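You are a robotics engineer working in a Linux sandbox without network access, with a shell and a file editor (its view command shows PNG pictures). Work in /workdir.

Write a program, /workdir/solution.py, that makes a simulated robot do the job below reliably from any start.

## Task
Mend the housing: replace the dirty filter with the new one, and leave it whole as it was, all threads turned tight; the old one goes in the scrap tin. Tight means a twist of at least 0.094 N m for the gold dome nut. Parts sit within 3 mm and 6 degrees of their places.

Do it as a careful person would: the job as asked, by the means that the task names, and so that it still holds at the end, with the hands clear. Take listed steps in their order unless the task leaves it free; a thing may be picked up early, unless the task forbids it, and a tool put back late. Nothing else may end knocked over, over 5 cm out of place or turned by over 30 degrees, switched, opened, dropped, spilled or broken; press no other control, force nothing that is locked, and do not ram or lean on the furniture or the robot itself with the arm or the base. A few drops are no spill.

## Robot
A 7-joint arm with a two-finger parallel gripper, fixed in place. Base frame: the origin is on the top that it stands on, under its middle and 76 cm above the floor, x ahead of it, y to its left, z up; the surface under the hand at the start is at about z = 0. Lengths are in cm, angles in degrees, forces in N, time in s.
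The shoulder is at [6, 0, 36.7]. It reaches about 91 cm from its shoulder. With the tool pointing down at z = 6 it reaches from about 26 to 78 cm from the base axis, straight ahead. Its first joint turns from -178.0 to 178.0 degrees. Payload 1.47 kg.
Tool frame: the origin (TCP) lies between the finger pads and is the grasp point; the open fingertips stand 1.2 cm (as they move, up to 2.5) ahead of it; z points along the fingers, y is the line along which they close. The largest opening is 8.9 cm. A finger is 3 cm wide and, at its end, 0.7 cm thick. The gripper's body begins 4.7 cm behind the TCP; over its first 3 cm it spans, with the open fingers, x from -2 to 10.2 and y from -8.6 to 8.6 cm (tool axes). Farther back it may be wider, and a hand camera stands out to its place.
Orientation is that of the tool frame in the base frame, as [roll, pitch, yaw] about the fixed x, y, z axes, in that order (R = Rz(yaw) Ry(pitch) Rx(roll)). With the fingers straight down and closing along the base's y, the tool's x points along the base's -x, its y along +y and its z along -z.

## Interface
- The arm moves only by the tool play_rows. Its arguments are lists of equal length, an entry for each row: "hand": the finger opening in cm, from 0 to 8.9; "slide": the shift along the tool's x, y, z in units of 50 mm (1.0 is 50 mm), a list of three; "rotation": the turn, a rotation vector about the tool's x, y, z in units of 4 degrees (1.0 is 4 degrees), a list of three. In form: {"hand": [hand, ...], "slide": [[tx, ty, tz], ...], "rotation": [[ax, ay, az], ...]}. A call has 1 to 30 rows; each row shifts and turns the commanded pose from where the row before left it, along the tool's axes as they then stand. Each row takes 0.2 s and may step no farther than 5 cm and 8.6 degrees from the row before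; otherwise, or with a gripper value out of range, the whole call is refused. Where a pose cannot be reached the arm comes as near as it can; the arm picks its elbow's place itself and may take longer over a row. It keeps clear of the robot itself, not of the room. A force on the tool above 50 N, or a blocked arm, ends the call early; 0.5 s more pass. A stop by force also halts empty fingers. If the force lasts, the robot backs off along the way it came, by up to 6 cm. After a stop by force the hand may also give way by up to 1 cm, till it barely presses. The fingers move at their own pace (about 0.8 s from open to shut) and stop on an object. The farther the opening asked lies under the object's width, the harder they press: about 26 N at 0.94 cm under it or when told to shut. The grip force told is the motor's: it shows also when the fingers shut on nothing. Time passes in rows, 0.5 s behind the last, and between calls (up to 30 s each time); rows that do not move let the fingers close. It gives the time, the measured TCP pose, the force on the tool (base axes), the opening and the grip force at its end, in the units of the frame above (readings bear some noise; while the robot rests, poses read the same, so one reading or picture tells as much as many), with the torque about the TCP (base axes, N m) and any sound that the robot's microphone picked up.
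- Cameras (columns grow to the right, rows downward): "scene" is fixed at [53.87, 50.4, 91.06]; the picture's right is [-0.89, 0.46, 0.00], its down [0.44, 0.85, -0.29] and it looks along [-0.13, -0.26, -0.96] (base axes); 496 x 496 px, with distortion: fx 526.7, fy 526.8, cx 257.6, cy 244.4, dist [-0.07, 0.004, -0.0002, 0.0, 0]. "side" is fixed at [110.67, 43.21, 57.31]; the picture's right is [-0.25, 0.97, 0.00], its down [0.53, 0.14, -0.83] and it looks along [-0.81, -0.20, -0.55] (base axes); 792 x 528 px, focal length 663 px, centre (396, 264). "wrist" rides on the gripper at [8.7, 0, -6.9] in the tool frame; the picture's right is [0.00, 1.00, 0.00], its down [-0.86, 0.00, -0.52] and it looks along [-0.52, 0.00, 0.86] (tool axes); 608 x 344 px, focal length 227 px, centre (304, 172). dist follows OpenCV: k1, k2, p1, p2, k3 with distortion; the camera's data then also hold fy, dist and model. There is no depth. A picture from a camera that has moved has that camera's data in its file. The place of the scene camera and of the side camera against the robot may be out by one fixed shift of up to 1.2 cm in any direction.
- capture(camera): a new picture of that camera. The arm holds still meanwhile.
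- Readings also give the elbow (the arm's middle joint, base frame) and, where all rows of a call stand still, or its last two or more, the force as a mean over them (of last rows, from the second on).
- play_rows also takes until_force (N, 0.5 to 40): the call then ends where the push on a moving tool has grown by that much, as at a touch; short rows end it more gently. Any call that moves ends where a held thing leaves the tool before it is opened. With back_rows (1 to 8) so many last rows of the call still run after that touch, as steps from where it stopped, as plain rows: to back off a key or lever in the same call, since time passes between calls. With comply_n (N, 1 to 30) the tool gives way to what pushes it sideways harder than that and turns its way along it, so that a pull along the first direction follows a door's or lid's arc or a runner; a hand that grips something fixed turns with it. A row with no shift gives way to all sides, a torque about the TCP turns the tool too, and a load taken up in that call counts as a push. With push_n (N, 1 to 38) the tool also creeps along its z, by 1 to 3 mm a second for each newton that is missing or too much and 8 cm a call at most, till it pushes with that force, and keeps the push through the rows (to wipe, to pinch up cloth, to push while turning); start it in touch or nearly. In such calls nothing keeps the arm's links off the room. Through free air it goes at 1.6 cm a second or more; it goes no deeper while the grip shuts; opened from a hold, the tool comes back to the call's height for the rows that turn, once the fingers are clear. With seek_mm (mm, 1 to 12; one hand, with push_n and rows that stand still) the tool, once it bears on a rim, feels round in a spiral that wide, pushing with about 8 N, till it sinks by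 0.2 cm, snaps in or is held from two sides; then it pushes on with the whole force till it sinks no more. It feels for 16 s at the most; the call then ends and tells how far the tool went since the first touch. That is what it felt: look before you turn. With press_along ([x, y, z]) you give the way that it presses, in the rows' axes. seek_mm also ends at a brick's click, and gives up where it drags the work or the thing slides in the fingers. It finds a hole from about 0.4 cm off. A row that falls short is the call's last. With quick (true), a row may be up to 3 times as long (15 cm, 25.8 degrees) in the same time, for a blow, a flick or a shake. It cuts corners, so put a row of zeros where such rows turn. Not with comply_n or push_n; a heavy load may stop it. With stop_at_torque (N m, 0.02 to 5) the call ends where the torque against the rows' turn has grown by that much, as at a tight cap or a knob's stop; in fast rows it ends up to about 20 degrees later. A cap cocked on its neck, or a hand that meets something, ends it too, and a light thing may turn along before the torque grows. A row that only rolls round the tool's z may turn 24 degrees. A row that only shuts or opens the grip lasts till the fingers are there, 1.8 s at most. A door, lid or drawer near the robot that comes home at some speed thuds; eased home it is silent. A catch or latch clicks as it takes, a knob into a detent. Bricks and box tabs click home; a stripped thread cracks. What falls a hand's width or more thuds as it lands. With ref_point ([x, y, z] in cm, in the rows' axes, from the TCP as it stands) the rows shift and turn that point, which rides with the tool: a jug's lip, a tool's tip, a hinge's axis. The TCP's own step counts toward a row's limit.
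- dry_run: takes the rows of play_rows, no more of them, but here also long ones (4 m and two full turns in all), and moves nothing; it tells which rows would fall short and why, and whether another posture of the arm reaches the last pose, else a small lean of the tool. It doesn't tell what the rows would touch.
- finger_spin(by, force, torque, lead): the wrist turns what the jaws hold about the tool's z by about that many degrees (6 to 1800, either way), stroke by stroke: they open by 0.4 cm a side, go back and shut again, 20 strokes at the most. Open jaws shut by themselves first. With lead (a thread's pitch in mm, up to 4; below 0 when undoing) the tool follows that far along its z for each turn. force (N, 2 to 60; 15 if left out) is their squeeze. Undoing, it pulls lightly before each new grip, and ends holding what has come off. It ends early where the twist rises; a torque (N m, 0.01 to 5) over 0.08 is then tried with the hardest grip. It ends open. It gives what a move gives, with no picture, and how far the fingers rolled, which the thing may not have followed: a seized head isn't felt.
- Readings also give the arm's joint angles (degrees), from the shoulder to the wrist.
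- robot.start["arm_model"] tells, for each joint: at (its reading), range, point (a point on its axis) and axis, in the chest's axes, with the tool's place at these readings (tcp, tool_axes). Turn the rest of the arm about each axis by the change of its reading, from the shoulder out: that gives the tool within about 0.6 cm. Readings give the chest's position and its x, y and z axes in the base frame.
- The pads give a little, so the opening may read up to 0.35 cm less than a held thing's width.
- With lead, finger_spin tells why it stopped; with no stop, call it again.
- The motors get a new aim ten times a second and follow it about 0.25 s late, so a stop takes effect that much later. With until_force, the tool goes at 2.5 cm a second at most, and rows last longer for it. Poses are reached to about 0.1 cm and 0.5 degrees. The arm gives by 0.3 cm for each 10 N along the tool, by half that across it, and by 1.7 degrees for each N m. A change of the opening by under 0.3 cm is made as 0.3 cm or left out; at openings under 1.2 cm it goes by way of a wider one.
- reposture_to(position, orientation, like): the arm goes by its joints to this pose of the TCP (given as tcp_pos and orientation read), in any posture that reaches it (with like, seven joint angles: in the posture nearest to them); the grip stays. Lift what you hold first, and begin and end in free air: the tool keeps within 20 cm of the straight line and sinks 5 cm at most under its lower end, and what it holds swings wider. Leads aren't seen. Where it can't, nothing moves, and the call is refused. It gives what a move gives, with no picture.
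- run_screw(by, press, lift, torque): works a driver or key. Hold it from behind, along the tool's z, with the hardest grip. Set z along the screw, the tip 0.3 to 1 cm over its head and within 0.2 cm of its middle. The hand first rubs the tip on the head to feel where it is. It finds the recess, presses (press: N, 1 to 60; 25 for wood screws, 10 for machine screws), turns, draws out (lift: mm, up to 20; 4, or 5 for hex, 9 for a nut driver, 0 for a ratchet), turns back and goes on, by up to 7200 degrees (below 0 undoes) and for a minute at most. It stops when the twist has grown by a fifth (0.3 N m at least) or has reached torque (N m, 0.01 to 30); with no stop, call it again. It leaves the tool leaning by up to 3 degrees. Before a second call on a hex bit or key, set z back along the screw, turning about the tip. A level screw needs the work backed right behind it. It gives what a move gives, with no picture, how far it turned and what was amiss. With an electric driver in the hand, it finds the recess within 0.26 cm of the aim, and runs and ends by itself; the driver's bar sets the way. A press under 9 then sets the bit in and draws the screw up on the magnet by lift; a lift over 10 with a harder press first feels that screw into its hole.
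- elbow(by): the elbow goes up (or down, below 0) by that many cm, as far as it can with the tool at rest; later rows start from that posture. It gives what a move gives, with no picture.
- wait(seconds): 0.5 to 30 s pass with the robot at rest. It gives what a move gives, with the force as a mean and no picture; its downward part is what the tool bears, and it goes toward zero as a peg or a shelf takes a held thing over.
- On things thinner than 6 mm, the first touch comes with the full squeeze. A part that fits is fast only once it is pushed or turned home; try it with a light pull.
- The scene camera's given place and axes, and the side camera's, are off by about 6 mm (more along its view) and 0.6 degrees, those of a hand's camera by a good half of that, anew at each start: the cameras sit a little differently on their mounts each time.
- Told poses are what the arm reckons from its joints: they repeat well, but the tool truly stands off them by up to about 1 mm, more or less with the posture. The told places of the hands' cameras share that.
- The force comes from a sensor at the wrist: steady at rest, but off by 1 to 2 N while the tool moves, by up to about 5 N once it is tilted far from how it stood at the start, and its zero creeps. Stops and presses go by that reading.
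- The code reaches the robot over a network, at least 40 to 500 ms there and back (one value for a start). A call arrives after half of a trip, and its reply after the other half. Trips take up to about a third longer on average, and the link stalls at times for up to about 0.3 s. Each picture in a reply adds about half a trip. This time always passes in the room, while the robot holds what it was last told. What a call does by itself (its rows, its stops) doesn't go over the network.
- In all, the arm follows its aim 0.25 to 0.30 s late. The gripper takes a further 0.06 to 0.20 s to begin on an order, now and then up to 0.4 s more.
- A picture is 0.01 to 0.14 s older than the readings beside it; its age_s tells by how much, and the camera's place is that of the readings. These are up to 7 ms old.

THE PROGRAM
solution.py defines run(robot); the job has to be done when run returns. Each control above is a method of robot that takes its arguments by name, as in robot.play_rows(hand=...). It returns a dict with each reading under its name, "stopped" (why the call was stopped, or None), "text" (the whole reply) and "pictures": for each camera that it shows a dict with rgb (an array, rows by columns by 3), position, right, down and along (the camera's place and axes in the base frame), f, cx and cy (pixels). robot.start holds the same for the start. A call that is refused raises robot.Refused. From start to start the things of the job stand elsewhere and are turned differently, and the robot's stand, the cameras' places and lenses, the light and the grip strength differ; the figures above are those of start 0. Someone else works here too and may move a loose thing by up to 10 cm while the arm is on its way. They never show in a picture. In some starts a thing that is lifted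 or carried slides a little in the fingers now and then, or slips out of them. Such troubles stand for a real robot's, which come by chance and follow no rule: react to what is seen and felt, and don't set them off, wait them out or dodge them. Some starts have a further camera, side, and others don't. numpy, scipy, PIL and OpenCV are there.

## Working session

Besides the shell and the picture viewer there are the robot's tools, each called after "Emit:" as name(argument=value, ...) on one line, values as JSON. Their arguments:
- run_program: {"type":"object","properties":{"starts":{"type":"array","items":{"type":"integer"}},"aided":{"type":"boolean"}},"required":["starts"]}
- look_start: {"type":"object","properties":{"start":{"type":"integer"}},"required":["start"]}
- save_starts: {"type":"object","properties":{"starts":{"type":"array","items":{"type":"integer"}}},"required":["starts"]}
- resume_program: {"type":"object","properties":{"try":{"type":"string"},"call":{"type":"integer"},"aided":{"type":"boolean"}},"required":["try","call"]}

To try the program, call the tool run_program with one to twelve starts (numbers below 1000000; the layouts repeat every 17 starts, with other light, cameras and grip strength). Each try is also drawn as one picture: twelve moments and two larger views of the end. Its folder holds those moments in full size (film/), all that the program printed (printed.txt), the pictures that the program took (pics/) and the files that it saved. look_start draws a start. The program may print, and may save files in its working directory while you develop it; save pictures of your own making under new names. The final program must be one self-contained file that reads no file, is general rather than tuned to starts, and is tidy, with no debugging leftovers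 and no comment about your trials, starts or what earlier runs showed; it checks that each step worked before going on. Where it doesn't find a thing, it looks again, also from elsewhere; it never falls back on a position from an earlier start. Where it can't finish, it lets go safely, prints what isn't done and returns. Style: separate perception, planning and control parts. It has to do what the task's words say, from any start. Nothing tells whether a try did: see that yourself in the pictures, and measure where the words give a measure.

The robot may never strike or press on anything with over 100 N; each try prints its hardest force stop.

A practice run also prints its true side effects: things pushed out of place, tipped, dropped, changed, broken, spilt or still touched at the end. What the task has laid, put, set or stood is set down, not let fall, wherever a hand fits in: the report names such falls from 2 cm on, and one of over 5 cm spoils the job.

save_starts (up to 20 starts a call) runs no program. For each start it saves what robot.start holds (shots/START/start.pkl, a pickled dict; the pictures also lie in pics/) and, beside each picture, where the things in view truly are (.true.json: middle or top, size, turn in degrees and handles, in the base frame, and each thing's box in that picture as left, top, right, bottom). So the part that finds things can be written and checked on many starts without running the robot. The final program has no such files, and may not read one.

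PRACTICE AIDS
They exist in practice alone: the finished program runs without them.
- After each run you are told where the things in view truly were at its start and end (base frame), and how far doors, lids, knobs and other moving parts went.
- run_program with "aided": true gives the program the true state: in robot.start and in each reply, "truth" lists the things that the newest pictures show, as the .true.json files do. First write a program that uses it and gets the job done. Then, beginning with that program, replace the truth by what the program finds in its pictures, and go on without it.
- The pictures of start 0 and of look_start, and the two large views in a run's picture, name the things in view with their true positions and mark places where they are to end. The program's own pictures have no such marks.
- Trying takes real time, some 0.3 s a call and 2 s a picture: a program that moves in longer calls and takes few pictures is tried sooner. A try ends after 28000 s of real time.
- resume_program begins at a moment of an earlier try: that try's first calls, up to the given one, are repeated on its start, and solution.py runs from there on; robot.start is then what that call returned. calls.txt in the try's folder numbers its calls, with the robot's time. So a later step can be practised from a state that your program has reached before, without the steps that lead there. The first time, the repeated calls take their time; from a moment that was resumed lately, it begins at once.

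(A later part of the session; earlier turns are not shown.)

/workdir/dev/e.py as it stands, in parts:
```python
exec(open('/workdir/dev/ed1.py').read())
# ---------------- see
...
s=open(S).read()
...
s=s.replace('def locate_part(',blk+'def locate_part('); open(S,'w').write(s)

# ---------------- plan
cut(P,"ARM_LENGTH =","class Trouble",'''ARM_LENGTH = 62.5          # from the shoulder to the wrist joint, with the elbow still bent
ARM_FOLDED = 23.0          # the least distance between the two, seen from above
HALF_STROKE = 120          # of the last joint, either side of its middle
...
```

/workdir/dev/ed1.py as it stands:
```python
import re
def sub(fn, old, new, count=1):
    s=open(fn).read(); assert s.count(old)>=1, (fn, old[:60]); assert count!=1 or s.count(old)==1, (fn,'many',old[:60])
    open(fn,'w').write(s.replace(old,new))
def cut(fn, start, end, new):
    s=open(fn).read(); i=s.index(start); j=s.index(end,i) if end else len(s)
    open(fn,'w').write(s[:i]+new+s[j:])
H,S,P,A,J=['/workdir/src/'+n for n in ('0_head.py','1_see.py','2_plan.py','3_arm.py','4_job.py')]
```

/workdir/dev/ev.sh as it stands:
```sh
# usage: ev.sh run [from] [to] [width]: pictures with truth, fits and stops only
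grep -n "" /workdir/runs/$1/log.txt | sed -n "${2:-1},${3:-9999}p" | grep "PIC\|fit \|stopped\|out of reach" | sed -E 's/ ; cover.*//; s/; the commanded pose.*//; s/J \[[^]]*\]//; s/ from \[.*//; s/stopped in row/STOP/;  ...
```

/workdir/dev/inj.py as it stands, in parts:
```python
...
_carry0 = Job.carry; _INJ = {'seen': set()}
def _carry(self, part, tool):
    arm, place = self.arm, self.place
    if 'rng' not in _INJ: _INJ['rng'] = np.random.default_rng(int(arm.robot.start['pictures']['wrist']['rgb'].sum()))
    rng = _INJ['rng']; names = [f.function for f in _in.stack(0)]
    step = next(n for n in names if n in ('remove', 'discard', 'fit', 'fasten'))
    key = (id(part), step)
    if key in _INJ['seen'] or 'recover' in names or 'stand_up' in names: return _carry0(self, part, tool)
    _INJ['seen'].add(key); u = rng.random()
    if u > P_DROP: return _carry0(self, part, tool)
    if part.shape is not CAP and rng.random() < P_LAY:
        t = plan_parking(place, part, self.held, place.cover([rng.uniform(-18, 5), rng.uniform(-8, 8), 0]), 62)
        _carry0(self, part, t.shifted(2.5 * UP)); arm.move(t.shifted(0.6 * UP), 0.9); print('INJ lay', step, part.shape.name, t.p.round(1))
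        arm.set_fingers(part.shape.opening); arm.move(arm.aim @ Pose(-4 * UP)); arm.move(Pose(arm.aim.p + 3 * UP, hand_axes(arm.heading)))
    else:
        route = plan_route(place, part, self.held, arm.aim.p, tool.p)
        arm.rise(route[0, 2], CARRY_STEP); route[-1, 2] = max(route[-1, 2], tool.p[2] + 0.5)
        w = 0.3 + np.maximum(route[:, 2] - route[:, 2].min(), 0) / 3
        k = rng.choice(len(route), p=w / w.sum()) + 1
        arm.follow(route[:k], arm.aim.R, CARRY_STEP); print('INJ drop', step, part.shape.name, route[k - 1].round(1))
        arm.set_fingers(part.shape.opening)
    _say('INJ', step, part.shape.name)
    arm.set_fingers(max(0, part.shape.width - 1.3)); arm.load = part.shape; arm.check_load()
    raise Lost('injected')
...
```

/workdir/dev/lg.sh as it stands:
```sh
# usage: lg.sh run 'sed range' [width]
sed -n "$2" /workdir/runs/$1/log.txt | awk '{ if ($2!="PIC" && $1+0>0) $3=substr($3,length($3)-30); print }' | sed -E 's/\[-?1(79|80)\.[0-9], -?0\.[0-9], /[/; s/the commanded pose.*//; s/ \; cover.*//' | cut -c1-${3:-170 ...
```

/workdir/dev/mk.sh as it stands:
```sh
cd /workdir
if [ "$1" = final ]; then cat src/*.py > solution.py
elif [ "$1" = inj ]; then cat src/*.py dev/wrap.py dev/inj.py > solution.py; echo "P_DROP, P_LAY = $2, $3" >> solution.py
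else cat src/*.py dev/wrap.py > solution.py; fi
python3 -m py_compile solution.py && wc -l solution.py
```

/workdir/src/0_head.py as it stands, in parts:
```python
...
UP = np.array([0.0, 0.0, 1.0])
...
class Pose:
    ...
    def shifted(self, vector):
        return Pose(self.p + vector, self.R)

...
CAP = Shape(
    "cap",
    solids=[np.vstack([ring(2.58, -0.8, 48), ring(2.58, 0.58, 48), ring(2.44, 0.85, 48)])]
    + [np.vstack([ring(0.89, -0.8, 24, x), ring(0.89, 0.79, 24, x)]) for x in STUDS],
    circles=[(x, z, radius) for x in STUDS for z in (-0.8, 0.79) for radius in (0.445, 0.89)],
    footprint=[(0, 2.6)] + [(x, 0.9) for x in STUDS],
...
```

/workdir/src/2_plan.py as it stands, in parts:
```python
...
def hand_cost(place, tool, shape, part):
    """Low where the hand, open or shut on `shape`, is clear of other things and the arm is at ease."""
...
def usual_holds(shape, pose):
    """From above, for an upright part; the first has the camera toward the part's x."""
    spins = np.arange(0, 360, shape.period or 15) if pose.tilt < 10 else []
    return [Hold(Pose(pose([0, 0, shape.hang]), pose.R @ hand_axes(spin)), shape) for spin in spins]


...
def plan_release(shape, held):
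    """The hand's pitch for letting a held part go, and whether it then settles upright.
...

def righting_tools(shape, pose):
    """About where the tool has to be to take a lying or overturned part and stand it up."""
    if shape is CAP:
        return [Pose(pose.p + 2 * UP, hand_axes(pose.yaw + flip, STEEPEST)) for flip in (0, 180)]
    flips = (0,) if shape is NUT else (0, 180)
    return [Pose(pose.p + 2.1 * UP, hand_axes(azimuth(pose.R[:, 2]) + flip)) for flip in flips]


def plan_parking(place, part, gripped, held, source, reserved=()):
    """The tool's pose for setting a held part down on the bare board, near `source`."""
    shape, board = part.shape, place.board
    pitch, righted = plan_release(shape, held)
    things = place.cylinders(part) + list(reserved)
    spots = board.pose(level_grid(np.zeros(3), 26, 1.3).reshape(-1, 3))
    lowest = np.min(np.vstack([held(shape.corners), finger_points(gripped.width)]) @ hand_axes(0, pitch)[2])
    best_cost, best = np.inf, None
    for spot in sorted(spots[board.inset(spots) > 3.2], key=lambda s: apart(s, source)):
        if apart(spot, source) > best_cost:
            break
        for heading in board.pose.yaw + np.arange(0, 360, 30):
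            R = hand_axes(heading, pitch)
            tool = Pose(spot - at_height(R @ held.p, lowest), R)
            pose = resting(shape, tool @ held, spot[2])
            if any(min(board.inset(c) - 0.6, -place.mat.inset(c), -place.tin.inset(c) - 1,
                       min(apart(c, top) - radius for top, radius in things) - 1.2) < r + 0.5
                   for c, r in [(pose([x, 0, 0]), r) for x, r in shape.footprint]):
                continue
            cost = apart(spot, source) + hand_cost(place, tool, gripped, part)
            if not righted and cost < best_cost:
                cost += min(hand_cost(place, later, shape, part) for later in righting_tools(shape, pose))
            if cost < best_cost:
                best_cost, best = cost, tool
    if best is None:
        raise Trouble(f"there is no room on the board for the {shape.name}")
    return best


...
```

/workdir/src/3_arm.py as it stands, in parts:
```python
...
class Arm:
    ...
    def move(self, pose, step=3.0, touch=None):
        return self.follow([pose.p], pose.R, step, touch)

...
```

```bash
cd /workdir && cat > dev/e2.py <<'EOF'
exec(open('/workdir/dev/ed1.py').read())
sub(P,"""def righting_tools(shape, pose):
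    \"\"\"About where the tool has to be to take a lying or overturned part and stand it up.\"\"\"
    if shape is CAP:
""","""def next_tools(shape, pose):
    \"\"\"About where the tool has to be to take a resting part again, and if need be stand it up.\"\"\"
    if holds := usual_holds(shape, pose):
        return [hold.tool for hold in holds[::1 if shape.period else 4]]
    if shape is CAP:
""")
sub(P,"""            if not righted and cost < best_cost:
                cost += min(hand_cost(place, later, shape, part) for later in righting_tools(shape, pose))
""","""            if gripped is not shape and cost < best_cost:
                cost += min(hand_cost(place, later, shape, part) for later in next_tools(shape, pose))
""")
sub(P,"""    pitch, righted = plan_release(shape, held)
    things""","""    pitch = plan_release(shape, held)[0]
    things""")
I='/workdir/dev/inj.py'
sub(I,"'stand_up' in names","'rearrange' in names")
sub(I,"""        t = plan_parking(place, part, self.held, place.cover([rng.uniform(-18, 5), rng.uniform(-8, 8), 0]), 62)
        _carry0(self, part, t.shifted(2.5 * UP)); arm.move""","""        _pr = plan_release; globals()['plan_release'] = lambda s, h: (62, True)
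        t = plan_parking(place, part, part.shape, self.held, place.cover([rng.uniform(-18, 5), rng.uniform(-8, 8), 0])); globals()['plan_release'] = _pr
        _carry0(self, part, t.shifted(2.5 * UP)); arm.move(Pose(arm.aim.p, t.R)); arm.move""")
EOF
python3 dev/e2.py && sh dev/mk.sh && python3 dev/t26.py && cat > dev/unused.py <<'EOF'
import ast,sys,builtins,collections
src=''.join(open(f).read() for f in sorted(__import__('glob').glob('/workdir/src/*.py')))
t=ast.parse(src); loads=collections.Counter(); stores=set()
for n in ast.walk(t):
    if isinstance(n,ast.Name): (loads.update([n.id]) if isinstance(n.ctx,ast.Load) else stores.add(n.id))
    elif isinstance(n,ast.Attribute): (loads.update([n.attr]) if isinstance(n.ctx,ast.Load) else stores.add(n.attr))
    elif isinstance(n,(ast.FunctionDef,ast.ClassDef)): stores.add(n.name)
    elif isinstance(n,ast.arg): stores.add(n.arg)
    elif isinstance(n,ast.alias): stores.add((n.asname or n.name).split('.')[0])
    elif isinstance(n,ast.ExceptHandler) and n.name: stores.add(n.name)
print('unused',[s for s in stores if not loads[s] and not s.startswith('__')])
print('undefined',{n.id for n in ast.walk(t) if isinstance(n,ast.Name) and n.id not in stores and not hasattr(builtins,n.id)})
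print('long',[i+1 for i,l in enumerate(src.split('\n')) if len(l)>112])
EOF
python3 dev/unused.py
```

```text
1729 solution.py
138/32 cap [39.8, 8.5, 2.0] t176: awk50 cost2 w1.78 h133 roll0 pitch0 held[-4.3  1.2  2.4] 1s up0.0 -> -2 False at [27.7 17.9  4.2] h120 roll-0 pitch-2 c2 1s
149/19 cap [32.9, 14.4, 2.1] t177: awk50 cost15 w5.2 h66 roll-0 pitch0 held[0.9 0.  2. ] 1s up0.0 -> 0 False at [25.8 21.6  4. ] h90 roll-0 pitch0 c1 2s
141/30 new [41.6, 19.2, 7.0] t42: awk29 cost3 w3.8 h14 roll-19 pitch0 held[-0.7  0.   2.7] 1s up2.3 -> 36 True at [31.6 13.   5.8] h-60 roll-0 pitch36 c2 1s
141/19 cap [38.8, 18.1, 7.9] t1: awk0 cost6 w5.2 h0 roll-0 pitch-0 held[ 0.  -0.   1.7] 0s
141/35 cap [29.0, 14.9, 2.0] t0: awk27 cost2 w5.2 h105 roll-0 pitch0 held[0. 0. 2.] 0s up0.0 -> 0 True at [26.9 18.7  4. ] h120 roll-0 pitch0 c2 2s
120/16 cap [37.9, 13.7, 3.2] t23: awk33 cost4 w1.78 h-3 roll14 pitch0 held[4.4 0.  1.4] 1s up1.4 -> -14 True at [34.2 12.8  4.4] h150 roll0 pitch-14 c6 1s
137/48 cap [40.8, 13.9, 3.7] t38: awk35 cost6 w1.78 h32 roll25 pitch0 held[-4.  -1.2  3.7] 1s up3.3 -> -18 True at [29.6 22.2  4.8] h90 roll-0 pitch-18 c1 2s
144/33 cap [36.6, 14.5, 3.1] t20: awk32 cost1 w1.78 h-1 roll12 pitch0 held[ 4.4 -0.   1.4] 0s up1.3 -> -13 True at [26.4 11.5  4.3] h30 roll0 pitch-13 c0 1s
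147/23 new [38.7, 7.9, 3.0] t96: awk31 cost15 w3.8 h31 roll-3 pitch0 held[-2.1 -0.   2.3] 3s up0.0 -> 65 True at [27.6 21.9  6.6] h-30 roll-0 pitch65 c2 1s
147/18 old [63.3, 21.0, 3.6] t0: awk0 cost0 w3.8 h16 roll-0 pitch0 held[0.  0.  3.4] 0s
137/21 old [61.1, 15.2, 3.2] t0: awk0 cost1 w3.8 h9 roll-0 pitch0 held[0.  0.  3.4] 0s
137/30 new [26.6, 22.3, 3.1] t90: awk25 cost2 w3.8 h-32 roll-0 pitch0 held[0.  0.  1.7] 0s up0.0 -> 65 True at [25.7 23.3  4.5] h-30 roll-0 pitch65 c2 1s
143/12 nut [35.3, 17.5, 2.2] t0: awk30 cost61 w1.3 h-166 roll-0 pitch0 held[-0.9  0.   1.9] 2s up0.0 -> 0 True at [30.7 18.2  3.8] h90 roll-0 pitch0 c1 1s
140/12 nut [38.1, 25.1, 2.2] t0: awk36 cost61 w1.3 h-90 roll-0 pitch65 held[-0.6  0.   2.1] 2s up1.6 -> 65 True at [39.1 29.3  3.6] h-60 roll-0 pitch65 c14 4s
115/14 nut [44.7, 20.7, 3.7] t90: awk45 cost322 w1.3 h-89 roll-45 pitch65 held[-1.   0.   1.9] 1s up6.0 -> -18 True at [42.2 29.2  4. ] h60 roll-0 pitch-18 c8 4s
149/14 nut [30.5, 17.5, 1.9] t90: awk0 cost16 w1.3 h52 roll-0 pitch0 held[0. 0. 2.] 0s
144/12 nut [35.3, 21.1, 2.2] t0: awk30 cost34 w1.3 h157 roll-0 pitch0 held[-0.9  0.   1.9] 2s up0.0 -> 0 True at [31.5 23.3  3.8] h60 roll-0 pitch0 c0 1s
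141/14 nut [44.2, 28.3, 1.9] t90: awk30 cost1 w1.3 h106 roll-0 pitch0 held[-0.6 -0.   2.2] 0s up0.0 -> 65 True at [29.3 22.2  3.6] h-30 roll-0 pitch65 c7 4s
137/14 nut [43.0, 28.9, 1.9] t90: awk27 cost16 w1.3 h-104 roll0 pitch0 held[0.4 0.  2.2] 0s up0.0 -> 65 True at [41.6 29.6  3.6] h-60 roll-0 pitch65 c11 2s
149/37 -
138/27 -
unused ['_']
undefined set()
long [443, 990, 1093, 1293, 1364, 1450, 1645]
```

Emit:
run_program(starts=[162,163,164,165,166,167,168,169,170,171], aided=true)

```text
start 162: the program ran to its end; ended at 959 s after 536 calls; force stops 0; side effects: none; picture: runs/028_start162/film.png
truly, at the start (base frame, cm): new filter middle [27.5, 16.1, 3.2], turned 118.0 degrees; filter housing cap middle [41.2, 19.0, 6.6], turned 180.0 degrees; gold dome nut middle [44.8, 19.0, 8.2], turned 180.0 degrees; gold dome nut middle [37.6, 19.0, 8.2], turned 180.0 degrees; scrap top [64.3, 24.0, 1.6], turned 180.0 degrees; filter parts board middle [44.0, 20.0, 0.7], turned 180.0 degrees; engine side cover middle [47.4, 19.0, 4.9], turned 180.0 degrees
truly, at the end (base frame, cm): new filter middle [41.6, 19.1, 5.0], turned 83.0 degrees; filter housing cap middle [41.6, 19.1, 6.6], turned 179.0 degrees; gold dome nut middle [45.2, 19.1, 8.2], turned -72.0 degrees; gold dome nut middle [38.0, 19.1, 8.2], turned 161.0 degrees; dirty filter middle [64.1, 24.1, 3.6], turned 180.0 degrees; scrap top [64.5, 24.0, 1.6], turned 180.0 degrees; engine side cover middle [47.8, 19.1, 4.9], turned 180.0 degrees; filter parts board middle [44.2, 20.0, 0.7], turned 180.0 degrees; filter leaflet middle [43.3, -3.7, 13.3], turned -179.0 degrees; scrap tin middle [64.5, 24.0, 2.7], turned 180.0 degrees
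Beginning again, as the nut does not catch the thread.
The nut is tightened with 0.178 N m.
The nut is tightened with 0.175 N m.
Done: the new filter is in, the nuts are tight and the dirty filter is in the tin.

start 163: the program ran to its end; ended at 913 s after 476 calls; force stops 0; side effects: none; picture: runs/028_start163/film.png
truly, at the start (base frame, cm): new filter middle [34.6, 9.6, 3.2], turned -133.0 degrees; filter housing cap middle [46.2, 4.0, 6.6], turned 180.0 degrees; gold dome nut middle [49.8, 4.0, 8.2], turned 180.0 degrees; gold dome nut middle [42.6, 4.0, 8.2], turned 180.0 degrees; scrap top [69.3, 9.0, 1.6], turned 180.0 degrees; engine side cover middle [52.4, 4.0, 4.9], turned 180.0 degrees; filter parts board middle [49.0, 5.0, 0.7], turned 180.0 degrees; filter leaflet middle [46.7, -18.8, 13.3], turned 179.0 degrees; scrap tin middle [69.3, 9.0, 2.7], turned 180.0 degrees
truly, at the end (base frame, cm): new filter middle [46.0, 4.2, 5.0], turned -154.0 degrees; filter housing cap middle [46.1, 4.3, 6.6], turned 178.0 degrees; gold dome nut middle [49.7, 4.2, 8.2], turned -165.0 degrees; gold dome nut middle [42.5, 4.3, 8.2], turned 74.0 degrees; dirty filter middle [69.0, 9.1, 3.6], turned 179.0 degrees; scrap top [69.4, 9.0, 1.6], turned 180.0 degrees; engine side cover middle [52.3, 4.2, 4.9], turned 179.0 degrees; filter parts board middle [49.1, 5.0, 0.7], turned 180.0 degrees; filter leaflet middle [46.7, -18.8, 13.3], turned 179.0 degrees; scrap tin middle [69.4, 9.0, 2.7], turned 180.0 degrees
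Beginning again, as the nut is not where it was.
The nut is tightened with 0.183 N m.
The nut is tightened with 0.185 N m.
Done: the new filter is in, the nuts are tight and the dirty filter is in the tin.

start 164: the program ran to its end; ended at 879 s after 459 calls; force stops 0; side effects: none; picture: runs/028_start164/film.png
truly, at the start (base frame, cm): new filter middle [29.3, 24.4, 3.2], turned 106.0 degrees; filter housing cap middle [41.2, 19.0, 6.6], turned 180.0 degrees; gold dome nut middle [44.8, 19.0, 8.2], turned 180.0 degrees; gold dome nut middle [37.6, 19.0, 8.2], turned 180.0 degrees; scrap top [64.3, 24.0, 1.6], turned 180.0 degrees; filter leaflet middle [46.0, -3.2, 13.3], turned -180.0 degrees; engine side cover middle [47.4, 19.0, 4.9], turned 180.0 degrees; filter parts board middle [44.0, 20.0, 0.7], turned 180.0 degrees; scrap tin middle [64.3, 24.0, 2.7], turned 180.0 degrees
truly, at the end (base frame, cm): new filter middle [41.2, 18.6, 5.0], turned 55.0 degrees; filter housing cap middle [41.2, 18.6, 6.6], turned -179.0 degrees; gold dome nut middle [44.8, 18.7, 8.2], turned 34.0 degrees; gold dome nut middle [37.6, 18.6, 8.2], turned 0.0 degrees; dirty filter middle [63.9, 24.0, 3.6], turned -180.0 degrees; scrap top [64.4, 24.0, 1.6], turned 180.0 degrees; engine side cover middle [47.5, 18.8, 4.9], turned -179.0 degrees; filter parts board middle [44.1, 20.0, 0.7], turned 180.0 degrees; filter leaflet middle [46.0, -3.2, 13.3], turned -180.0 degrees; scrap tin middle [64.4, 24.0, 2.7], turned 180.0 degrees
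truly, parts that move: connecting rod turns from 0 (shut) to 360 (open) degrees: 0 at the start, 0 to 0 on the way, 0 at the end; main bearing ring turns from 0 (shut) to 360 (open) degrees: 0 at the start, 0 to 0 on the way, 0 at the end
The nut is tightened with 0.178 N m.
The nut is tightened with 0.177 N m.
Done: the new filter is in, the nuts are tight and the dirty filter is in the tin.

start 165: the program ran to its end; ended at 923 s after 457 calls; force stops 0; side effects: none; picture: runs/028_start165/film.png
truly, at the start (base frame, cm): new filter middle [35.0, 31.8, 3.2], turned 7.0 degrees; filter housing cap middle [51.2, 29.0, 6.6], turned 180.0 degrees; gold dome nut middle [54.8, 29.0, 8.2], turned 180.0 degrees; gold dome nut middle [47.6, 29.0, 8.2], turned 180.0 degrees; scrap top [74.3, 34.0, 1.6], turned 180.0 degrees; filter leaflet middle [52.8, 6.8, 13.3], turned 179.0 degrees; main bearing ring middle [57.6, -18.2, 12.6], turned to 0.0 degrees (shut 0.0, open 360.0); connecting rod middle [53.9, -19.1, 9.1], turned to 0.0 degrees (shut 0.0, open 360.0); crankshaft middle [57.6, -18.2, 12.3], turned 180.0 degrees; engine side cover middle [57.4, 29.0, 4.9], turned 180.0 degrees; filter parts board middle [54.0, 30.0, 0.7], turned 180.0 degrees; flywheel rotor middle [57.6, -18.2, 2.6], turned 180.0 degrees
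truly, at the end (base frame, cm): new filter middle [50.9, 29.0, 5.0], turned -36.0 degrees; filter housing cap middle [51.0, 29.0, 6.6], turned 179.0 degrees; gold dome nut middle [54.6, 29.0, 8.2], turned 37.0 degrees; gold dome nut middle [47.4, 29.0, 8.2], turned 42.0 degrees; dirty filter middle [72.4, 33.3, 3.6], turned -177.0 degrees; scrap top [74.3, 34.0, 1.6], turned 180.0 degrees; engine side cover middle [57.2, 29.0, 4.9], turned 180.0 degrees; filter parts board middle [54.0, 30.0, 0.7], turned 180.0 degrees; filter leaflet middle [52.8, 6.8, 13.3], turned 179.0 degrees; scrap tin middle [74.3, 34.0, 2.7], turned 180.0 degrees
truly, parts that move: main bearing ring turns from 0 (shut) to 360 (open) degrees: 0 at the start, 0 to 0 on the way, 0 at the end; connecting rod turns from 0 (shut) to 360 (open) degrees: 0 at the start, 0 to 0 on the way, 0 at the end
The nut is tightened with 0.192 N m.
The nut is tightened with 0.188 N m.
Done: the new filter is in, the nuts are tight and the dirty filter is in the tin.

start 166: the program ran to its end; ended at 812 s after 455 calls; force stops 0; side effects: none; picture: runs/028_start166/film.png
truly, at the start (base frame, cm): new filter middle [30.3, 12.0, 3.2], turned -94.0 degrees; filter housing cap middle [41.2, 19.0, 6.6], turned 180.0 degrees; gold dome nut middle [44.8, 19.0, 8.2], turned 180.0 degrees; gold dome nut middle [37.6, 19.0, 8.2], turned 180.0 degrees; scrap top [64.3, 24.0, 1.6], turned 180.0 degrees; filter parts board middle [44.0, 20.0, 0.7], turned 180.0 degrees; engine side cover middle [47.4, 19.0, 4.9], turned 180.0 degrees
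truly, at the end (base frame, cm): new filter middle [40.9, 18.7, 5.0], turned -115.0 degrees; filter housing cap middle [41.0, 18.7, 6.6], turned -179.0 degrees; gold dome nut middle [44.6, 18.8, 8.2], turned 154.0 degrees; gold dome nut middle [37.4, 18.7, 8.2], turned 41.0 degrees; dirty filter middle [63.8, 24.2, 3.6], turned -180.0 degrees; scrap top [64.3, 24.0, 1.6], turned 180.0 degrees; engine side cover middle [47.3, 18.8, 4.9], turned -179.0 degrees; filter parts board middle [44.0, 20.0, 0.7], turned 180.0 degrees; filter leaflet middle [44.2, -3.6, 13.3], turned -179.0 degrees; scrap tin middle [64.3, 24.0, 2.7], turned 180.0 degrees
truly, parts that move: main bearing ring turns from 0 (shut) to 360 (open) degrees: 0 at the start, 0 to 0 on the way, 0 at the end; connecting rod turns from 0 (shut) to 360 (open) degrees: 0 at the start, 0 to 0 on the way, 0 at the end
The nut is tightened with 0.170 N m.
The nut is tightened with 0.185 N m.
Done: the new filter is in, the nuts are tight and the dirty filter is in the tin.

start 167: the program ran to its end; ended at 997 s after 529 calls; force stops 0; side effects: none; picture: runs/028_start167/film.png
truly, at the start (base frame, cm): new filter middle [32.1, 13.4, 3.2], turned -35.0 degrees; filter housing cap middle [41.2, 19.0, 6.6], turned 180.0 degrees; gold dome nut middle [44.8, 19.0, 8.2], turned 180.0 degrees; gold dome nut middle [37.6, 19.0, 8.2], turned 180.0 degrees; scrap top [64.3, 24.0, 1.6], turned 180.0 degrees; engine side cover middle [47.4, 19.0, 4.9], turned 180.0 degrees; filter parts board middle [44.0, 20.0, 0.7], turned 180.0 degrees; scrap tin middle [64.3, 24.0, 2.7], turned 180.0 degrees; filter leaflet middle [39.5, -3.5, 13.3], turned -179.0 degrees
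truly, at the end (base frame, cm): new filter middle [41.3, 18.8, 5.0], turned -62.0 degrees; filter housing cap middle [41.4, 18.8, 6.6], turned -180.0 degrees; gold dome nut middle [45.0, 18.9, 8.2], turned 37.0 degrees; gold dome nut middle [37.8, 18.8, 8.2], turned 42.0 degrees; dirty filter middle [64.0, 24.0, 3.6], turned -180.0 degrees; scrap top [64.5, 24.0, 1.6], turned 180.0 degrees; engine side cover middle [47.6, 18.9, 4.9], turned -179.0 degrees; filter parts board middle [44.2, 20.0, 0.7], turned 180.0 degrees; filter leaflet middle [39.5, -3.5, 13.3], turned -179.0 degrees; scrap tin middle [64.5, 24.0, 2.7], turned 180.0 degrees
Beginning again, as the nut slipped out of the fingers.
The nut is tightened with 0.133 N m.
Beginning again, as the nut slipped out of the fingers.
The nut is tightened with 0.145 N m.
Done: the new filter is in, the nuts are tight and the dirty filter is in the tin.

start 168: the program ran to its end; ended at 870 s after 491 calls; force stops 0; side effects: none; picture: runs/028_start168/film.png
truly, at the start (base frame, cm): new filter middle [29.6, 17.2, 3.2], turned 37.0 degrees; filter housing cap middle [41.2, 19.0, 6.6], turned 180.0 degrees; gold dome nut middle [44.8, 19.0, 8.2], turned 180.0 degrees; gold dome nut middle [37.6, 19.0, 8.2], turned 180.0 degrees; scrap top [64.3, 24.0, 1.6], turned 180.0 degrees; engine side cover middle [47.4, 19.0, 4.9], turned 180.0 degrees; filter parts board middle [44.0, 20.0, 0.7], turned 180.0 degrees; scrap tin middle [64.3, 24.0, 2.7], turned 180.0 degrees; filter leaflet middle [45.1, -3.4, 13.3], turned 179.0 degrees
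truly, at the end (base frame, cm): new filter middle [41.2, 18.5, 5.0], turned -4.0 degrees; filter housing cap middle [41.2, 18.5, 6.6], turned -178.0 degrees; gold dome nut middle [44.8, 18.6, 8.2], turned 35.0 degrees; gold dome nut middle [37.6, 18.5, 8.2], turned 99.0 degrees; dirty filter middle [63.9, 24.0, 3.6], turned -179.0 degrees; scrap top [64.5, 24.0, 1.6], turned 180.0 degrees; engine side cover middle [47.5, 18.7, 4.9], turned -179.0 degrees; filter parts board middle [44.2, 20.0, 0.7], turned 180.0 degrees; filter leaflet middle [45.1, -3.4, 13.3], turned 179.0 degrees; scrap tin middle [64.5, 24.0, 2.7], turned 180.0 degrees
Beginning again, as the nut has shifted in the fingers.
The nut is tightened with 0.180 N m.
The nut is tightened with 0.185 N m.
Done: the new filter is in, the nuts are tight and the dirty filter is in the tin.

start 169: the program ran to its end; ended at 959 s after 453 calls; force stops 0; side effects: none; picture: runs/028_start169/film.png
truly, at the start (base frame, cm): new filter middle [27.9, 22.5, 3.2], turned 45.0 degrees; filter housing cap middle [41.2, 19.0, 6.6], turned 180.0 degrees; gold dome nut middle [44.8, 19.0, 8.2], turned 180.0 degrees; gold dome nut middle [37.6, 19.0, 8.2], turned 180.0 degrees; scrap top [64.3, 24.0, 1.6], turned 180.0 degrees; engine side cover middle [47.4, 19.0, 4.9], turned 180.0 degrees; filter parts board middle [44.0, 20.0, 0.7], turned 180.0 degrees; scrap tin middle [64.3, 24.0, 2.7], turned 180.0 degrees; filter leaflet middle [44.0, -4.0, 13.3], turned 180.0 degrees
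truly, at the end (base frame, cm): new filter middle [40.9, 19.3, 5.0], turned -2.0 degrees; filter housing cap middle [40.9, 19.3, 6.6], turned 179.0 degrees; gold dome nut middle [44.5, 19.2, 8.2], turned 154.0 degrees; gold dome nut middle [37.3, 19.3, 8.2], turned 39.0 degrees; dirty filter middle [64.0, 24.2, 3.6], turned 179.0 degrees; scrap top [64.4, 24.1, 1.6], turned 180.0 degrees; engine side cover middle [47.1, 19.2, 4.9], turned 179.0 degrees; filter parts board middle [44.1, 20.1, 0.7], turned 180.0 degrees; filter leaflet middle [44.0, -4.0, 13.3], turned 180.0 degrees; scrap tin middle [64.4, 24.1, 2.7], turned 180.0 degrees
The nut is tightened with 0.187 N m.
The nut is tightened with 0.167 N m.
Done: the new filter is in, the nuts are tight and the dirty filter is in the tin.

start 170: the program ran to its end; ended at 990 s after 462 calls; force stops 0; side effects: none; picture: runs/028_start170/film.png
truly, at the start (base frame, cm): new filter middle [28.4, 26.1, 3.2], turned -165.0 degrees; filter housing cap middle [41.2, 19.0, 6.6], turned 180.0 degrees; gold dome nut middle [44.8, 19.0, 8.2], turned 180.0 degrees; gold dome nut middle [37.6, 19.0, 8.2], turned 180.0 degrees; scrap top [64.3, 24.0, 1.6], turned 180.0 degrees; filter leaflet middle [44.0, -4.0, 13.3], turned 180.0 degrees; engine side cover middle [47.4, 19.0, 4.9], turned 180.0 degrees; filter parts board middle [44.0, 20.0, 0.7], turned 180.0 degrees; scrap tin middle [64.3, 24.0, 2.7], turned 180.0 degrees; main bearing ring middle [47.6, -28.2, 12.6], turned to 0.0 degrees (shut 0.0, open 360.0); crankshaft middle [47.6, -28.2, 12.3], turned 180.0 degrees
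truly, at the end (base frame, cm): new filter middle [41.0, 18.9, 5.0], turned 140.0 degrees; filter housing cap middle [41.1, 19.0, 6.6], turned 179.0 degrees; gold dome nut middle [44.6, 19.0, 8.2], turned 34.0 degrees; gold dome nut middle [37.4, 19.0, 8.2], turned 39.0 degrees; dirty filter middle [63.9, 24.1, 3.6], turned 180.0 degrees; scrap top [64.3, 24.0, 1.6], turned 180.0 degrees; engine side cover middle [47.3, 19.0, 4.9], turned -180.0 degrees; filter parts board middle [44.0, 20.0, 0.7], turned 180.0 degrees; filter leaflet middle [44.0, -4.0, 13.3], turned 180.0 degrees; scrap tin middle [64.3, 24.0, 2.7], turned 180.0 degrees
truly, parts that move: main bearing ring turns from 0 (shut) to 360 (open) degrees: 0 at the start, 0 to 0 on the way, 0 at the end
The nut is tightened with 0.175 N m.
The nut is tightened with 0.158 N m.
Done: the new filter is in, the nuts are tight and the dirty filter is in the tin.

start 171: the program ran to its end; ended at 970 s after 501 calls; force stops 0; side effects: none; picture: runs/028_start171/film.png
truly, at the start (base frame, cm): new filter middle [28.2, 21.6, 3.2], turned -158.0 degrees; filter housing cap middle [41.2, 19.0, 6.6], turned 180.0 degrees; gold dome nut middle [44.8, 19.0, 8.2], turned 180.0 degrees; gold dome nut middle [37.6, 19.0, 8.2], turned 180.0 degrees; scrap top [64.3, 24.0, 1.6], turned 180.0 degrees; filter leaflet middle [44.0, -4.0, 13.3], turned 180.0 degrees; engine side cover middle [47.4, 19.0, 4.9], turned 180.0 degrees; filter parts board middle [44.0, 20.0, 0.7], turned 180.0 degrees; scrap tin middle [64.3, 24.0, 2.7], turned 180.0 degrees; main bearing ring middle [47.6, -28.2, 12.6], turned to 0.0 degrees (shut 0.0, open 360.0); crankshaft middle [47.6, -28.2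, 12.3], turned 180.0 degrees
truly, at the end (base frame, cm): new filter middle [41.2, 19.0, 5.0], turned 166.0 degrees; filter housing cap middle [41.2, 19.0, 6.6], turned 179.0 degrees; gold dome nut middle [44.8, 19.0, 8.2], turned 32.0 degrees; gold dome nut middle [37.6, 19.1, 8.2], turned -161.0 degrees; dirty filter middle [64.3, 24.1, 3.6], turned 166.0 degrees; scrap top [64.4, 24.0, 1.6], turned 180.0 degrees; engine side cover middle [47.4, 19.0, 4.9], turned 180.0 degrees; filter parts board middle [44.1, 20.0, 0.7], turned 180.0 degrees; filter leaflet middle [44.0, -4.0, 13.3], turned 180.0 degrees; scrap tin middle [64.4, 24.0, 2.7], turned 180.0 degrees
truly, parts that move: main bearing ring turns from 0 (shut) to 360 (open) degrees: 0 at the start, 0 to 0 on the way, 0 at the end
Beginning again, as the dirty filter slipped out of the fingers.
The nut is tightened with 0.180 N m.
The nut is tightened with 0.157 N m.
Done: the new filter is in, the nuts are tight and the dirty filter is in the tin.
```

```bash
cd /workdir && cp -r src dev/src_028 && grep -il "crack" runs/028_*/log.txt; grep -ho "sound[^|]*" runs/028_*/log.txt | sort | uniq -c; grep -n "start_thread" runs/028_start162/log.txt | head -3; sh dev/ev.sh 028_start162 | grep -n "PIC" | cut -c1-170 | sed -n 22,42p
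```

```text
363:288 play start_thread>line_up>carry>rise>move>follow 486.5 [61.18, 13.53, 4.78] [-179.9, 0.0, 2.0] F [0.2, 0.3, -0.4] T -0.03 w 1.32 g28 J [19, 44, -6, 103, 8, 33, 7] 
364:289 play r>screw_on>start_thread>line_up>carry>follow 493.1 [45.84, 15.43, 10.27] [-180.0, 0.0, 77.0] F [0.0, 0.4, -0.5] T -0.03 w 1.32 g28 J [8, 18, 12, 138, -9, 25, -49] 
365:290 play r>screw_on>start_thread>line_up>carry>follow 494.7 [44.96, 18.97, 11.65] [-179.8, 0.2, 89.6] F [0.7, 0.1, -0.1] T -0.03 w 1.32 g28 J [9, 17, 16, 136, -10, 28, -56] 
78:307:247 PIC 21 e_up>update_cover>look new [41.2, 19.1, 8.6] y81 t0 ; cap [31.0, 23.9, 2.0] y-90 t0 ; nut [61.1, 13.6, 2.0] y30 t0 ; nut [32.4, 12.2, 2.0] y30 t0
81:317:255 PIC 22 nsfer>check_bench>look new [41.3, 19.1, 5.0] y81 t0 ; cap [31.0, 23.9, 2.0] y-90 t0 ; nut [61.1, 13.6, 2.0] y30 t0 ; nut [32.4, 12.2, 2.0] y30 t0 ; dir 
86:327:260 PIC 23 fit>transfer>take>look new [41.3, 19.1, 5.0] y81 t0 ; cap [31.0, 23.9, 2.0] y-90 t0 ; nut [61.1, 13.6, 2.0] y30 t0 ; nut [32.4, 12.2, 2.0] y30 t0
88:336:268 PIC 24 e_up>update_cover>look new [41.3, 19.1, 5.0] y81 t0 ; cap [41.2, 19.2, 9.9] y-180 t0 ; nut [61.1, 13.6, 2.0] y30 t0 ; nut [32.4, 12.2, 2.0] y30 t0
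91:347:277 PIC 25 nsfer>check_bench>look new [41.3, 19.1, 5.0] y81 t0 ; cap [41.3, 19.1, 6.6] y180 t0 ; nut [61.1, 13.6, 2.0] y30 t0 ; nut [32.4, 12.2, 2.0] y30 t0 ; dir 
95:356:282 PIC 26 ten>transfer>take>look new [41.3, 19.1, 5.0] y81 t0 ; cap [41.3, 19.1, 6.6] y180 t0 ; nut [61.1, 13.6, 2.0] y30 t0 ; nut [32.4, 12.2, 2.0] y30 t0 ; dir 
97:366:291 PIC 27 e_up>update_cover>look new [41.3, 19.1, 5.0] y81 t0 ; cap [41.3, 19.1, 6.6] y180 t0 ; nut [45.0, 19.0, 9.8] y119 t0 ; nut [32.4, 12.2, 2.0] y30 t0 ; dir
100:378:301 PIC 28 e_up>update_cover>look new [41.3, 19.2, 5.0] y81 t0 ; cap [41.4, 19.1, 6.6] y179 t0 ; nut [45.0, 18.9, 9.8] y120 t0 ; nut [32.4, 12.2, 2.0] y30 t0 ; di
104:399:320 PIC 29 lose_look>look_at>look new [41.6, 18.9, 5.0] y82 t0 ; cap [41.5, 19.0, 6.6] y-180 t0 ; nut [60.9, 13.5, 2.0] y30 t0 ; nut [32.5, 12.2, 2.0] y30 t0 ; di
105:401:322 PIC 30 lose_look>look_at>look new [41.6, 18.9, 5.0] y82 t0 ; cap [41.5, 19.0, 6.6] y-180 t0 ; nut [60.9, 13.5, 2.0] y30 t0 ; nut [32.5, 12.2, 2.0] y30 t0 ; di
124:422:325 PIC 31 nsfer>check_bench>look new [41.6, 18.9, 5.0] y82 t0 ; cap [41.5, 19.0, 6.6] y-180 t0 ; nut [60.9, 13.5, 2.0] y30 t0 ; nut [32.5, 12.2, 2.0] y30 t0 ; di
128:431:330 PIC 32 ten>transfer>take>look new [41.6, 18.9, 5.0] y82 t0 ; cap [41.5, 19.0, 6.6] y-180 t0 ; nut [60.9, 13.5, 2.0] y30 t0 ; nut [32.5, 12.2, 2.0] y30 t0 ; di
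130:441:339 PIC 33 e_up>update_cover>look new [41.6, 18.9, 5.0] y82 t0 ; cap [41.5, 19.0, 6.6] y-180 t0 ; nut [45.1, 19.1, 9.8] y120 t0 ; nut [32.5, 12.2, 2.0] y30 t0 ; d
136:543:439 PIC 34 nsfer>check_bench>look new [41.6, 19.1, 5.0] y83 t0 ; cap [41.6, 19.1, 6.6] y179 t0 ; nut [45.2, 19.1, 8.2] y-72 t0 ; nut [32.5, 12.2, 2.0] y30 t0 ; di
139:551:444 PIC 35 ten>transfer>take>look new [41.6, 19.1, 5.0] y83 t0 ; cap [41.6, 19.1, 6.6] y179 t0 ; nut [45.2, 19.1, 8.2] y-72 t0 ; nut [32.5, 12.2, 2.0] y30 t0
141:559:451 PIC 36 e_up>update_cover>look new [41.6, 19.1, 5.0] y83 t0 ; cap [41.6, 19.1, 6.6] y179 t0 ; nut [45.2, 19.1, 8.2] y-72 t0 ; nut [38.0, 19.0, 9.8] y121 t1
146:643:533 PIC 37 spect>check_bench>look new [41.6, 19.1, 5.0] y83 t0 ; cap [41.6, 19.1, 6.6] y179 t0 ; nut [45.2, 19.1, 8.2] y-72 t0 ; nut [38.0, 19.1, 8.2] y161 t0 ; d
148:648:536 PIC 38 inspect>look_at>look new [41.6, 19.1, 5.0] y83 t0 ; cap [41.6, 19.1, 6.6] y179 t0 ; nut [45.2, 19.1, 8.2] y-72 t0 ; nut [38.0, 19.1, 8.2] y161 t0 ; dir
```

```bash
cd /workdir && sh dev/lg.sh 028_start162 366,392p 175; echo; sh dev/lg.sh 028_start162 441,452p 175
```

```text
291 PIC 27 ew_on>start_thread>line_up>update_cover>look new [41.3, 19.1, 5.0] y81 t0 ; cap [41.3, 19.1, 6.6] y180 t0 ; nut [45.0, 19.0, 9.8] y119 t0 ; nut [32.4, 12.2, 2.0] y3
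   cover (array([41.42, 18.97,  2.66]), -0.38)
   fit nut 1 0.44 [44.95 18.86  9.74] y 89.6 t 0.3 from [44.95 18.92  9.74]
292 play ead>set_down>settle>move>follow 498.6 [44.98, 19.01, 11.64] [145.7] F [0.4, 0.5, -0.5] T -0.02 w 1.32 g28 J [-2, 19, 26, 136, -17, 29, -107]
293 play ead>set_down>move_z>move>follow 500.1 [44.95, 18.97, 10.96] [145.7] F [-0.5, -0.4, -0.1] T -0.04 w 1.28 g28 J [-1, 20, 26, 136, -18, 28, -106] stopped in row 5: the f
294 play sfer>screw_on>start_thread>roll 506.8 [45.04, 18.83, 10.93] [-93.8] F [-0.6, 0.1, -0.4] T -0.03 w 1.28 g28 J [43, 18, -16, 136, 12, 26, 111]
295 play ld_by_thread>move_z>move>follow 507.8 [45.03, 18.87, 11.24] [-94.2] F [0.2, 0.6, -0.7] T -0.02 w 1.28 g28 J [43, 18, -16, 136, 12, 27, 111]
296 play ld_by_thread>move_z>move>follow 508.6 [45.04, 18.87, 11.33] [-94.2] F [0.3, 0.2, -0.4] T -0.02 w 1.28 g28 J [43, 18, -16, 136, 11, 27, 112]
297 play ld_by_thread>move_z>move>follow 509.4 [45.04, 18.89, 11.53] [-94.2] F [0.3, 0.0, -0.2] T -0.03 w 1.28 g28 J [43, 17, -16, 136, 11, 27, 112]
298 play ld_by_thread>move_z>move>follow 510.2 [45.04, 18.89, 11.63] [-94.2] F [0.1, 0.3, -0.4] T -0.03 w 1.28 g28 J [43, 17, -16, 136, 11, 27, 112]
299 play art_thread>line_up>carry>follow 517.6 [45.01, 18.93, 11.61] [25.5] F [0.2, 0.2, -0.1] T -0.03 w 1.28 g29 J [22, 17, 4, 136, -2, 27, 2]
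300 play art_thread>line_up>carry>follow 521.4 [45.05, 18.92, 11.63] [89.5] F [0.1, 0.4, -0.1] T -0.03 w 1.28 g28 J [10, 17, 15, 136, -10, 28, -57]
301 PIC 28 ew_on>start_thread>line_up>update_cover>look new [41.3, 19.2, 5.0] y81 t0 ; cap [41.4, 19.1, 6.6] y179 t0 ; nut [45.0, 18.9, 9.8] y120 t0 ; nut [32.4, 12.2, 2.0] y3
   cover (array([41.49, 19.05,  2.66]), -0.57)
   fit nut 1 0.49 [45.04 18.82  9.72] y 89.5 t 0.2 from [45.04 18.82  9.72]
302 play ead>set_down>settle>move>follow 525.3 [45.04, 18.97, 11.64] [145.7] F [0.2, 0.7, -0.4] T -0.02 w 1.28 g28 J [2, 18, 23, 136, -15, 28, -109]
303 play ead>set_down>move_z>move>follow 526.9 [45.07, 18.92, 10.94] [145.7] F [-0.1, 0.3, 0.6] T -0.03 w 1.28 g28 J [2, 19, 22, 136, -16, 27, -108] stopped in row 5: the forc
304 play sfer>screw_on>start_thread>roll 533.7 [45.09, 18.82, 10.95] [-94.3] F [-3.7, -2.4, 0.6] T -0.03 w 1.28 g30 J [46, 19, -19, 136, 13, 27, 110]
305 play ld_by_thread>move_z>move>follow 534.5 [45.11, 18.82, 11.16] [-94.2] F [0.3, 0.0, -0.4] T -0.02 w 1.28 g28 J [46, 18, -19, 136, 13, 27, 110]
306 play ld_by_thread>move_z>move>follow 535.3 [45.11, 18.78, 11.32] [-94.2] F [0.0, 0.5, -0.5] T -0.02 w 1.28 g28 J [46, 18, -19, 136, 13, 27, 110]
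307 play ld_by_thread>move_z>move>follow 536.2 [45.09, 18.8, 11.52] [-94.2] F [0.4, 0.0, 0.1] T -0.04 w 1.28 g28 J [46, 18, -20, 136, 13, 28, 111]
308 play ld_by_thread>move_z>move>follow 537.0 [45.1, 18.82, 11.64] [-94.2] F [0.1, 0.6, 0.1] T -0.03 w 1.28 g28 J [46, 18, -20, 136, 12, 28, 111]
309 play ver>rearrange>park>carry>follow 547.3 [57.49, 10.7, 4.82] [-13.6] F [0.6, 0.0, 0.1] T -0.01 w 1.28 g28 J [14, 39, -2, 114, 3, 28, 23]
310 play ver>rearrange>park>carry>follow 548.9 [60.97, 13.32, 4.77] [-0.1] F [-0.1, 0.3, -0.2] T -0.03 w 1.28 g28 J [13, 44, 0, 104, -1, 33, 14]
311 play ark>set_down>settle>move>follow 549.8 [60.97, 13.29, 4.77] [-0.2] F [0.0, 0.2, -0.2] T -0.03 w 1.28 g28 J [13, 44, 0, 104, -1, 33, 14]
312 play nge>park>set_down>settle>follow 551.0 [61.05, 13.34, 4.85] [-0.2] F [0.2, 0.3, -0.3] T -0.03 w 1.28 g28 J [13, 44, 0, 103, -1, 33, 14]
313 play ark>set_down>move_z>move>follow 552.9 [61.14, 13.36, 3.81] [-0.2] F [0.1, 0.3, 0.3] T -0.02 w 1.28 g28 J [13, 45, 0, 103, -1, 32, 14] stopped in row 7: the force on t

339 PIC 33 ew_on>start_thread>line_up>update_cover>look new [41.6, 18.9, 5.0] y82 t0 ; cap [41.5, 19.0, 6.6] y-180 t0 ; nut [45.1, 19.1, 9.8] y120 t0 ; nut [32.5, 12.2, 2.0] y
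   cover (array([41.6 , 18.9 ,  2.66]), 0.08)
   fit nut 1 0.44 [45.12 19.11  9.76] y 89.9 t 0.1 from [45.12 19.06  9.76]
340 play ead>set_down>settle>move>follow 603.1 [45.31, 18.85, 11.71] [145.3] F [0.2, -0.1, 0.0] T -0.03 w 1.32 g28 J [-12, 21, 36, 135, -25, 30, -102]
341 play ead>set_down>move_z>move>follow 604.8 [45.37, 18.84, 10.97] [145.4] F [0.2, 0.4, 0.2] T -0.02 w 1.32 g28 J [-11, 22, 35, 135, -26, 29, -101] stopped in row 5: the for
342 play sfer>screw_on>start_thread>roll 611.4 [45.12, 18.99, 10.86] [-94.4] F [-0.5, -0.9, -2.0] T -0.02 w 1.28 g28 J [35, 18, -9, 136, 6, 26, 116]
343 play ld_by_thread>move_z>move>follow 612.2 [45.13, 19.03, 10.89] [-94.3] F [0.6, 0.1, -9.6] T -0.04 w 1.28 g28 J [35, 18, -9, 136, 6, 27, 116]
344 play ld_by_thread>move_z>move>follow 613.0 [45.16, 19.14, 10.85] [-94.3] F [-3.1, -0.6, -5.5] T -0.04 w 1.28 g28 J [35, 18, -9, 136, 6, 27, 116]
345 play screw_on>swing_back>set_fingers 615.3 [45.16, 19.14, 10.85] [-94.3] F [0.1, 0.5, -0.3] T -0.03 w 2.84 g0 J [35, 18, -9, 136, 6, 26, 116]
346 play ansfer>screw_on>swing_back>roll 618.0 [45.25, 19.07, 11.04] [145.9] F [0.3, 0.4, 0.2] T -0.03 w 2.84 g0 J [-10, 22, 34, 135, -25, 29, -102]
347 play screw_on>swing_back>move>follow 618.8 [45.23, 19.04, 10.68] [145.7] F [0.2, 0.4, 0.0] T -0.02 w 2.84 g0 J [-10, 22, 33, 135, -26, 28, -101]
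348 wait transfer>screw_on>lasting_twist 619.9 [45.2, 19.01, 10.65] [145.7] F [0.2, 0.5, 0.0] T -0.02 w 2.84 g0 J [-10, 22, 33, 135, -26, 28, -101]
```

```bash
cd /workdir && sh dev/mk.sh inj 0.3 0.15; cat dev/st.py | head -30; sh dev/ev.sh 028_start163 | grep -B1 -A3 "fit nut 1 0.[012]" | cut -c1-200 | head -20
```

```text
1758 solution.py
import re,sys,glob,numpy as np
for d in sorted(sum([glob.glob('/workdir/runs/'+p) for p in sys.argv[1:]],[])):
    L=open(d+'/log.txt').read().split('\n'); out=[]
    for i,l in enumerate(L):
        if 'PIC' in l and 'start_thread>line_up' in l:
            try:
                cov=[float(x) for x in re.findall(r'-?\d+\.?\d*',L[i+1].replace('array',''))]
                fit=[float(x) for x in re.findall(r'-?\d+\.?\d*',L[i+2])]
                tcp=eval(re.search(r'\[[^\]]*\]',L[i-1]).group(0))
                nuts=[eval(m) for m in re.findall(r'nut (\[[^\]]*\])',l)]
                tz=max(n[2] for n in nuts) if nuts else 0
                j=next(k for k in range(i,i+12) if 'set_down>move_z' in L[k]); pre=eval(re.search(r'\[[^\]]*\]',L[j-1]).group(0)); t=eval(re.search(r'\[[^\]]*\]',L[j]).group(0))
                F=eval(re.search(r'F (\[[^\]]*\])',L[j+1]).group(1))
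                k=next(k for k in range(j,j+12) if 'swing_back' in L[k] or 'line_up' in L[k] or 'recover' in L[k])
                hx=fit[3]-tcp[1]; hang=tcp[2]-fit[4]
                out.append(f"hx{hx:+.2f} dz{tz-fit[4]:+.2f} drift{np.hypot(t[0]-pre[0],t[1]-pre[1]):.2f} touch{t[2]-hang-cov[2]-6.18:+.2f} F{np.hypot(*F[:2]):.0f} {'ok' if 'swing_back' in L[k] else 'MISS'}")
            except Exception as e: out.append('?')
    print(d[-12:],' | '.join(out))
362:288 PIC 26 ten>transfer>take>look new [46.1, 4.2, 5.0] y-154 t0 ; cap [46.2, 4.2, 6.6] y178 t0 ; nut [49.1, 14.2, 2.0] y-179 t0 ; nut [38.7, 12.8, 2.0] y-60 t0 ; dir [68.9, 9.1, 3.6] y17
363:   fit nut 1 0.06 [46.49 13.29  1.96] y 84.1 t 0.0
369:294 PIC 27 cover>check_bench>look new [46.1, 4.2, 5.0] y-154 t0 ; cap [46.2, 4.2, 6.6] y178 t0 ; nut [49.1, 14.2, 2.0] y-179 t0 ; nut [38.7, 12.8, 2.0] y-60 t0 ; dir [68.9, 9.1, 3.6] y17
371:   fit nut 1 0.55 [38.69 12.83  1.96] y 28.8 t 0.0
372:   fit dirty filter 1 0.74 [68.89  9.18  3.56] y -0.3 t 0.0
```

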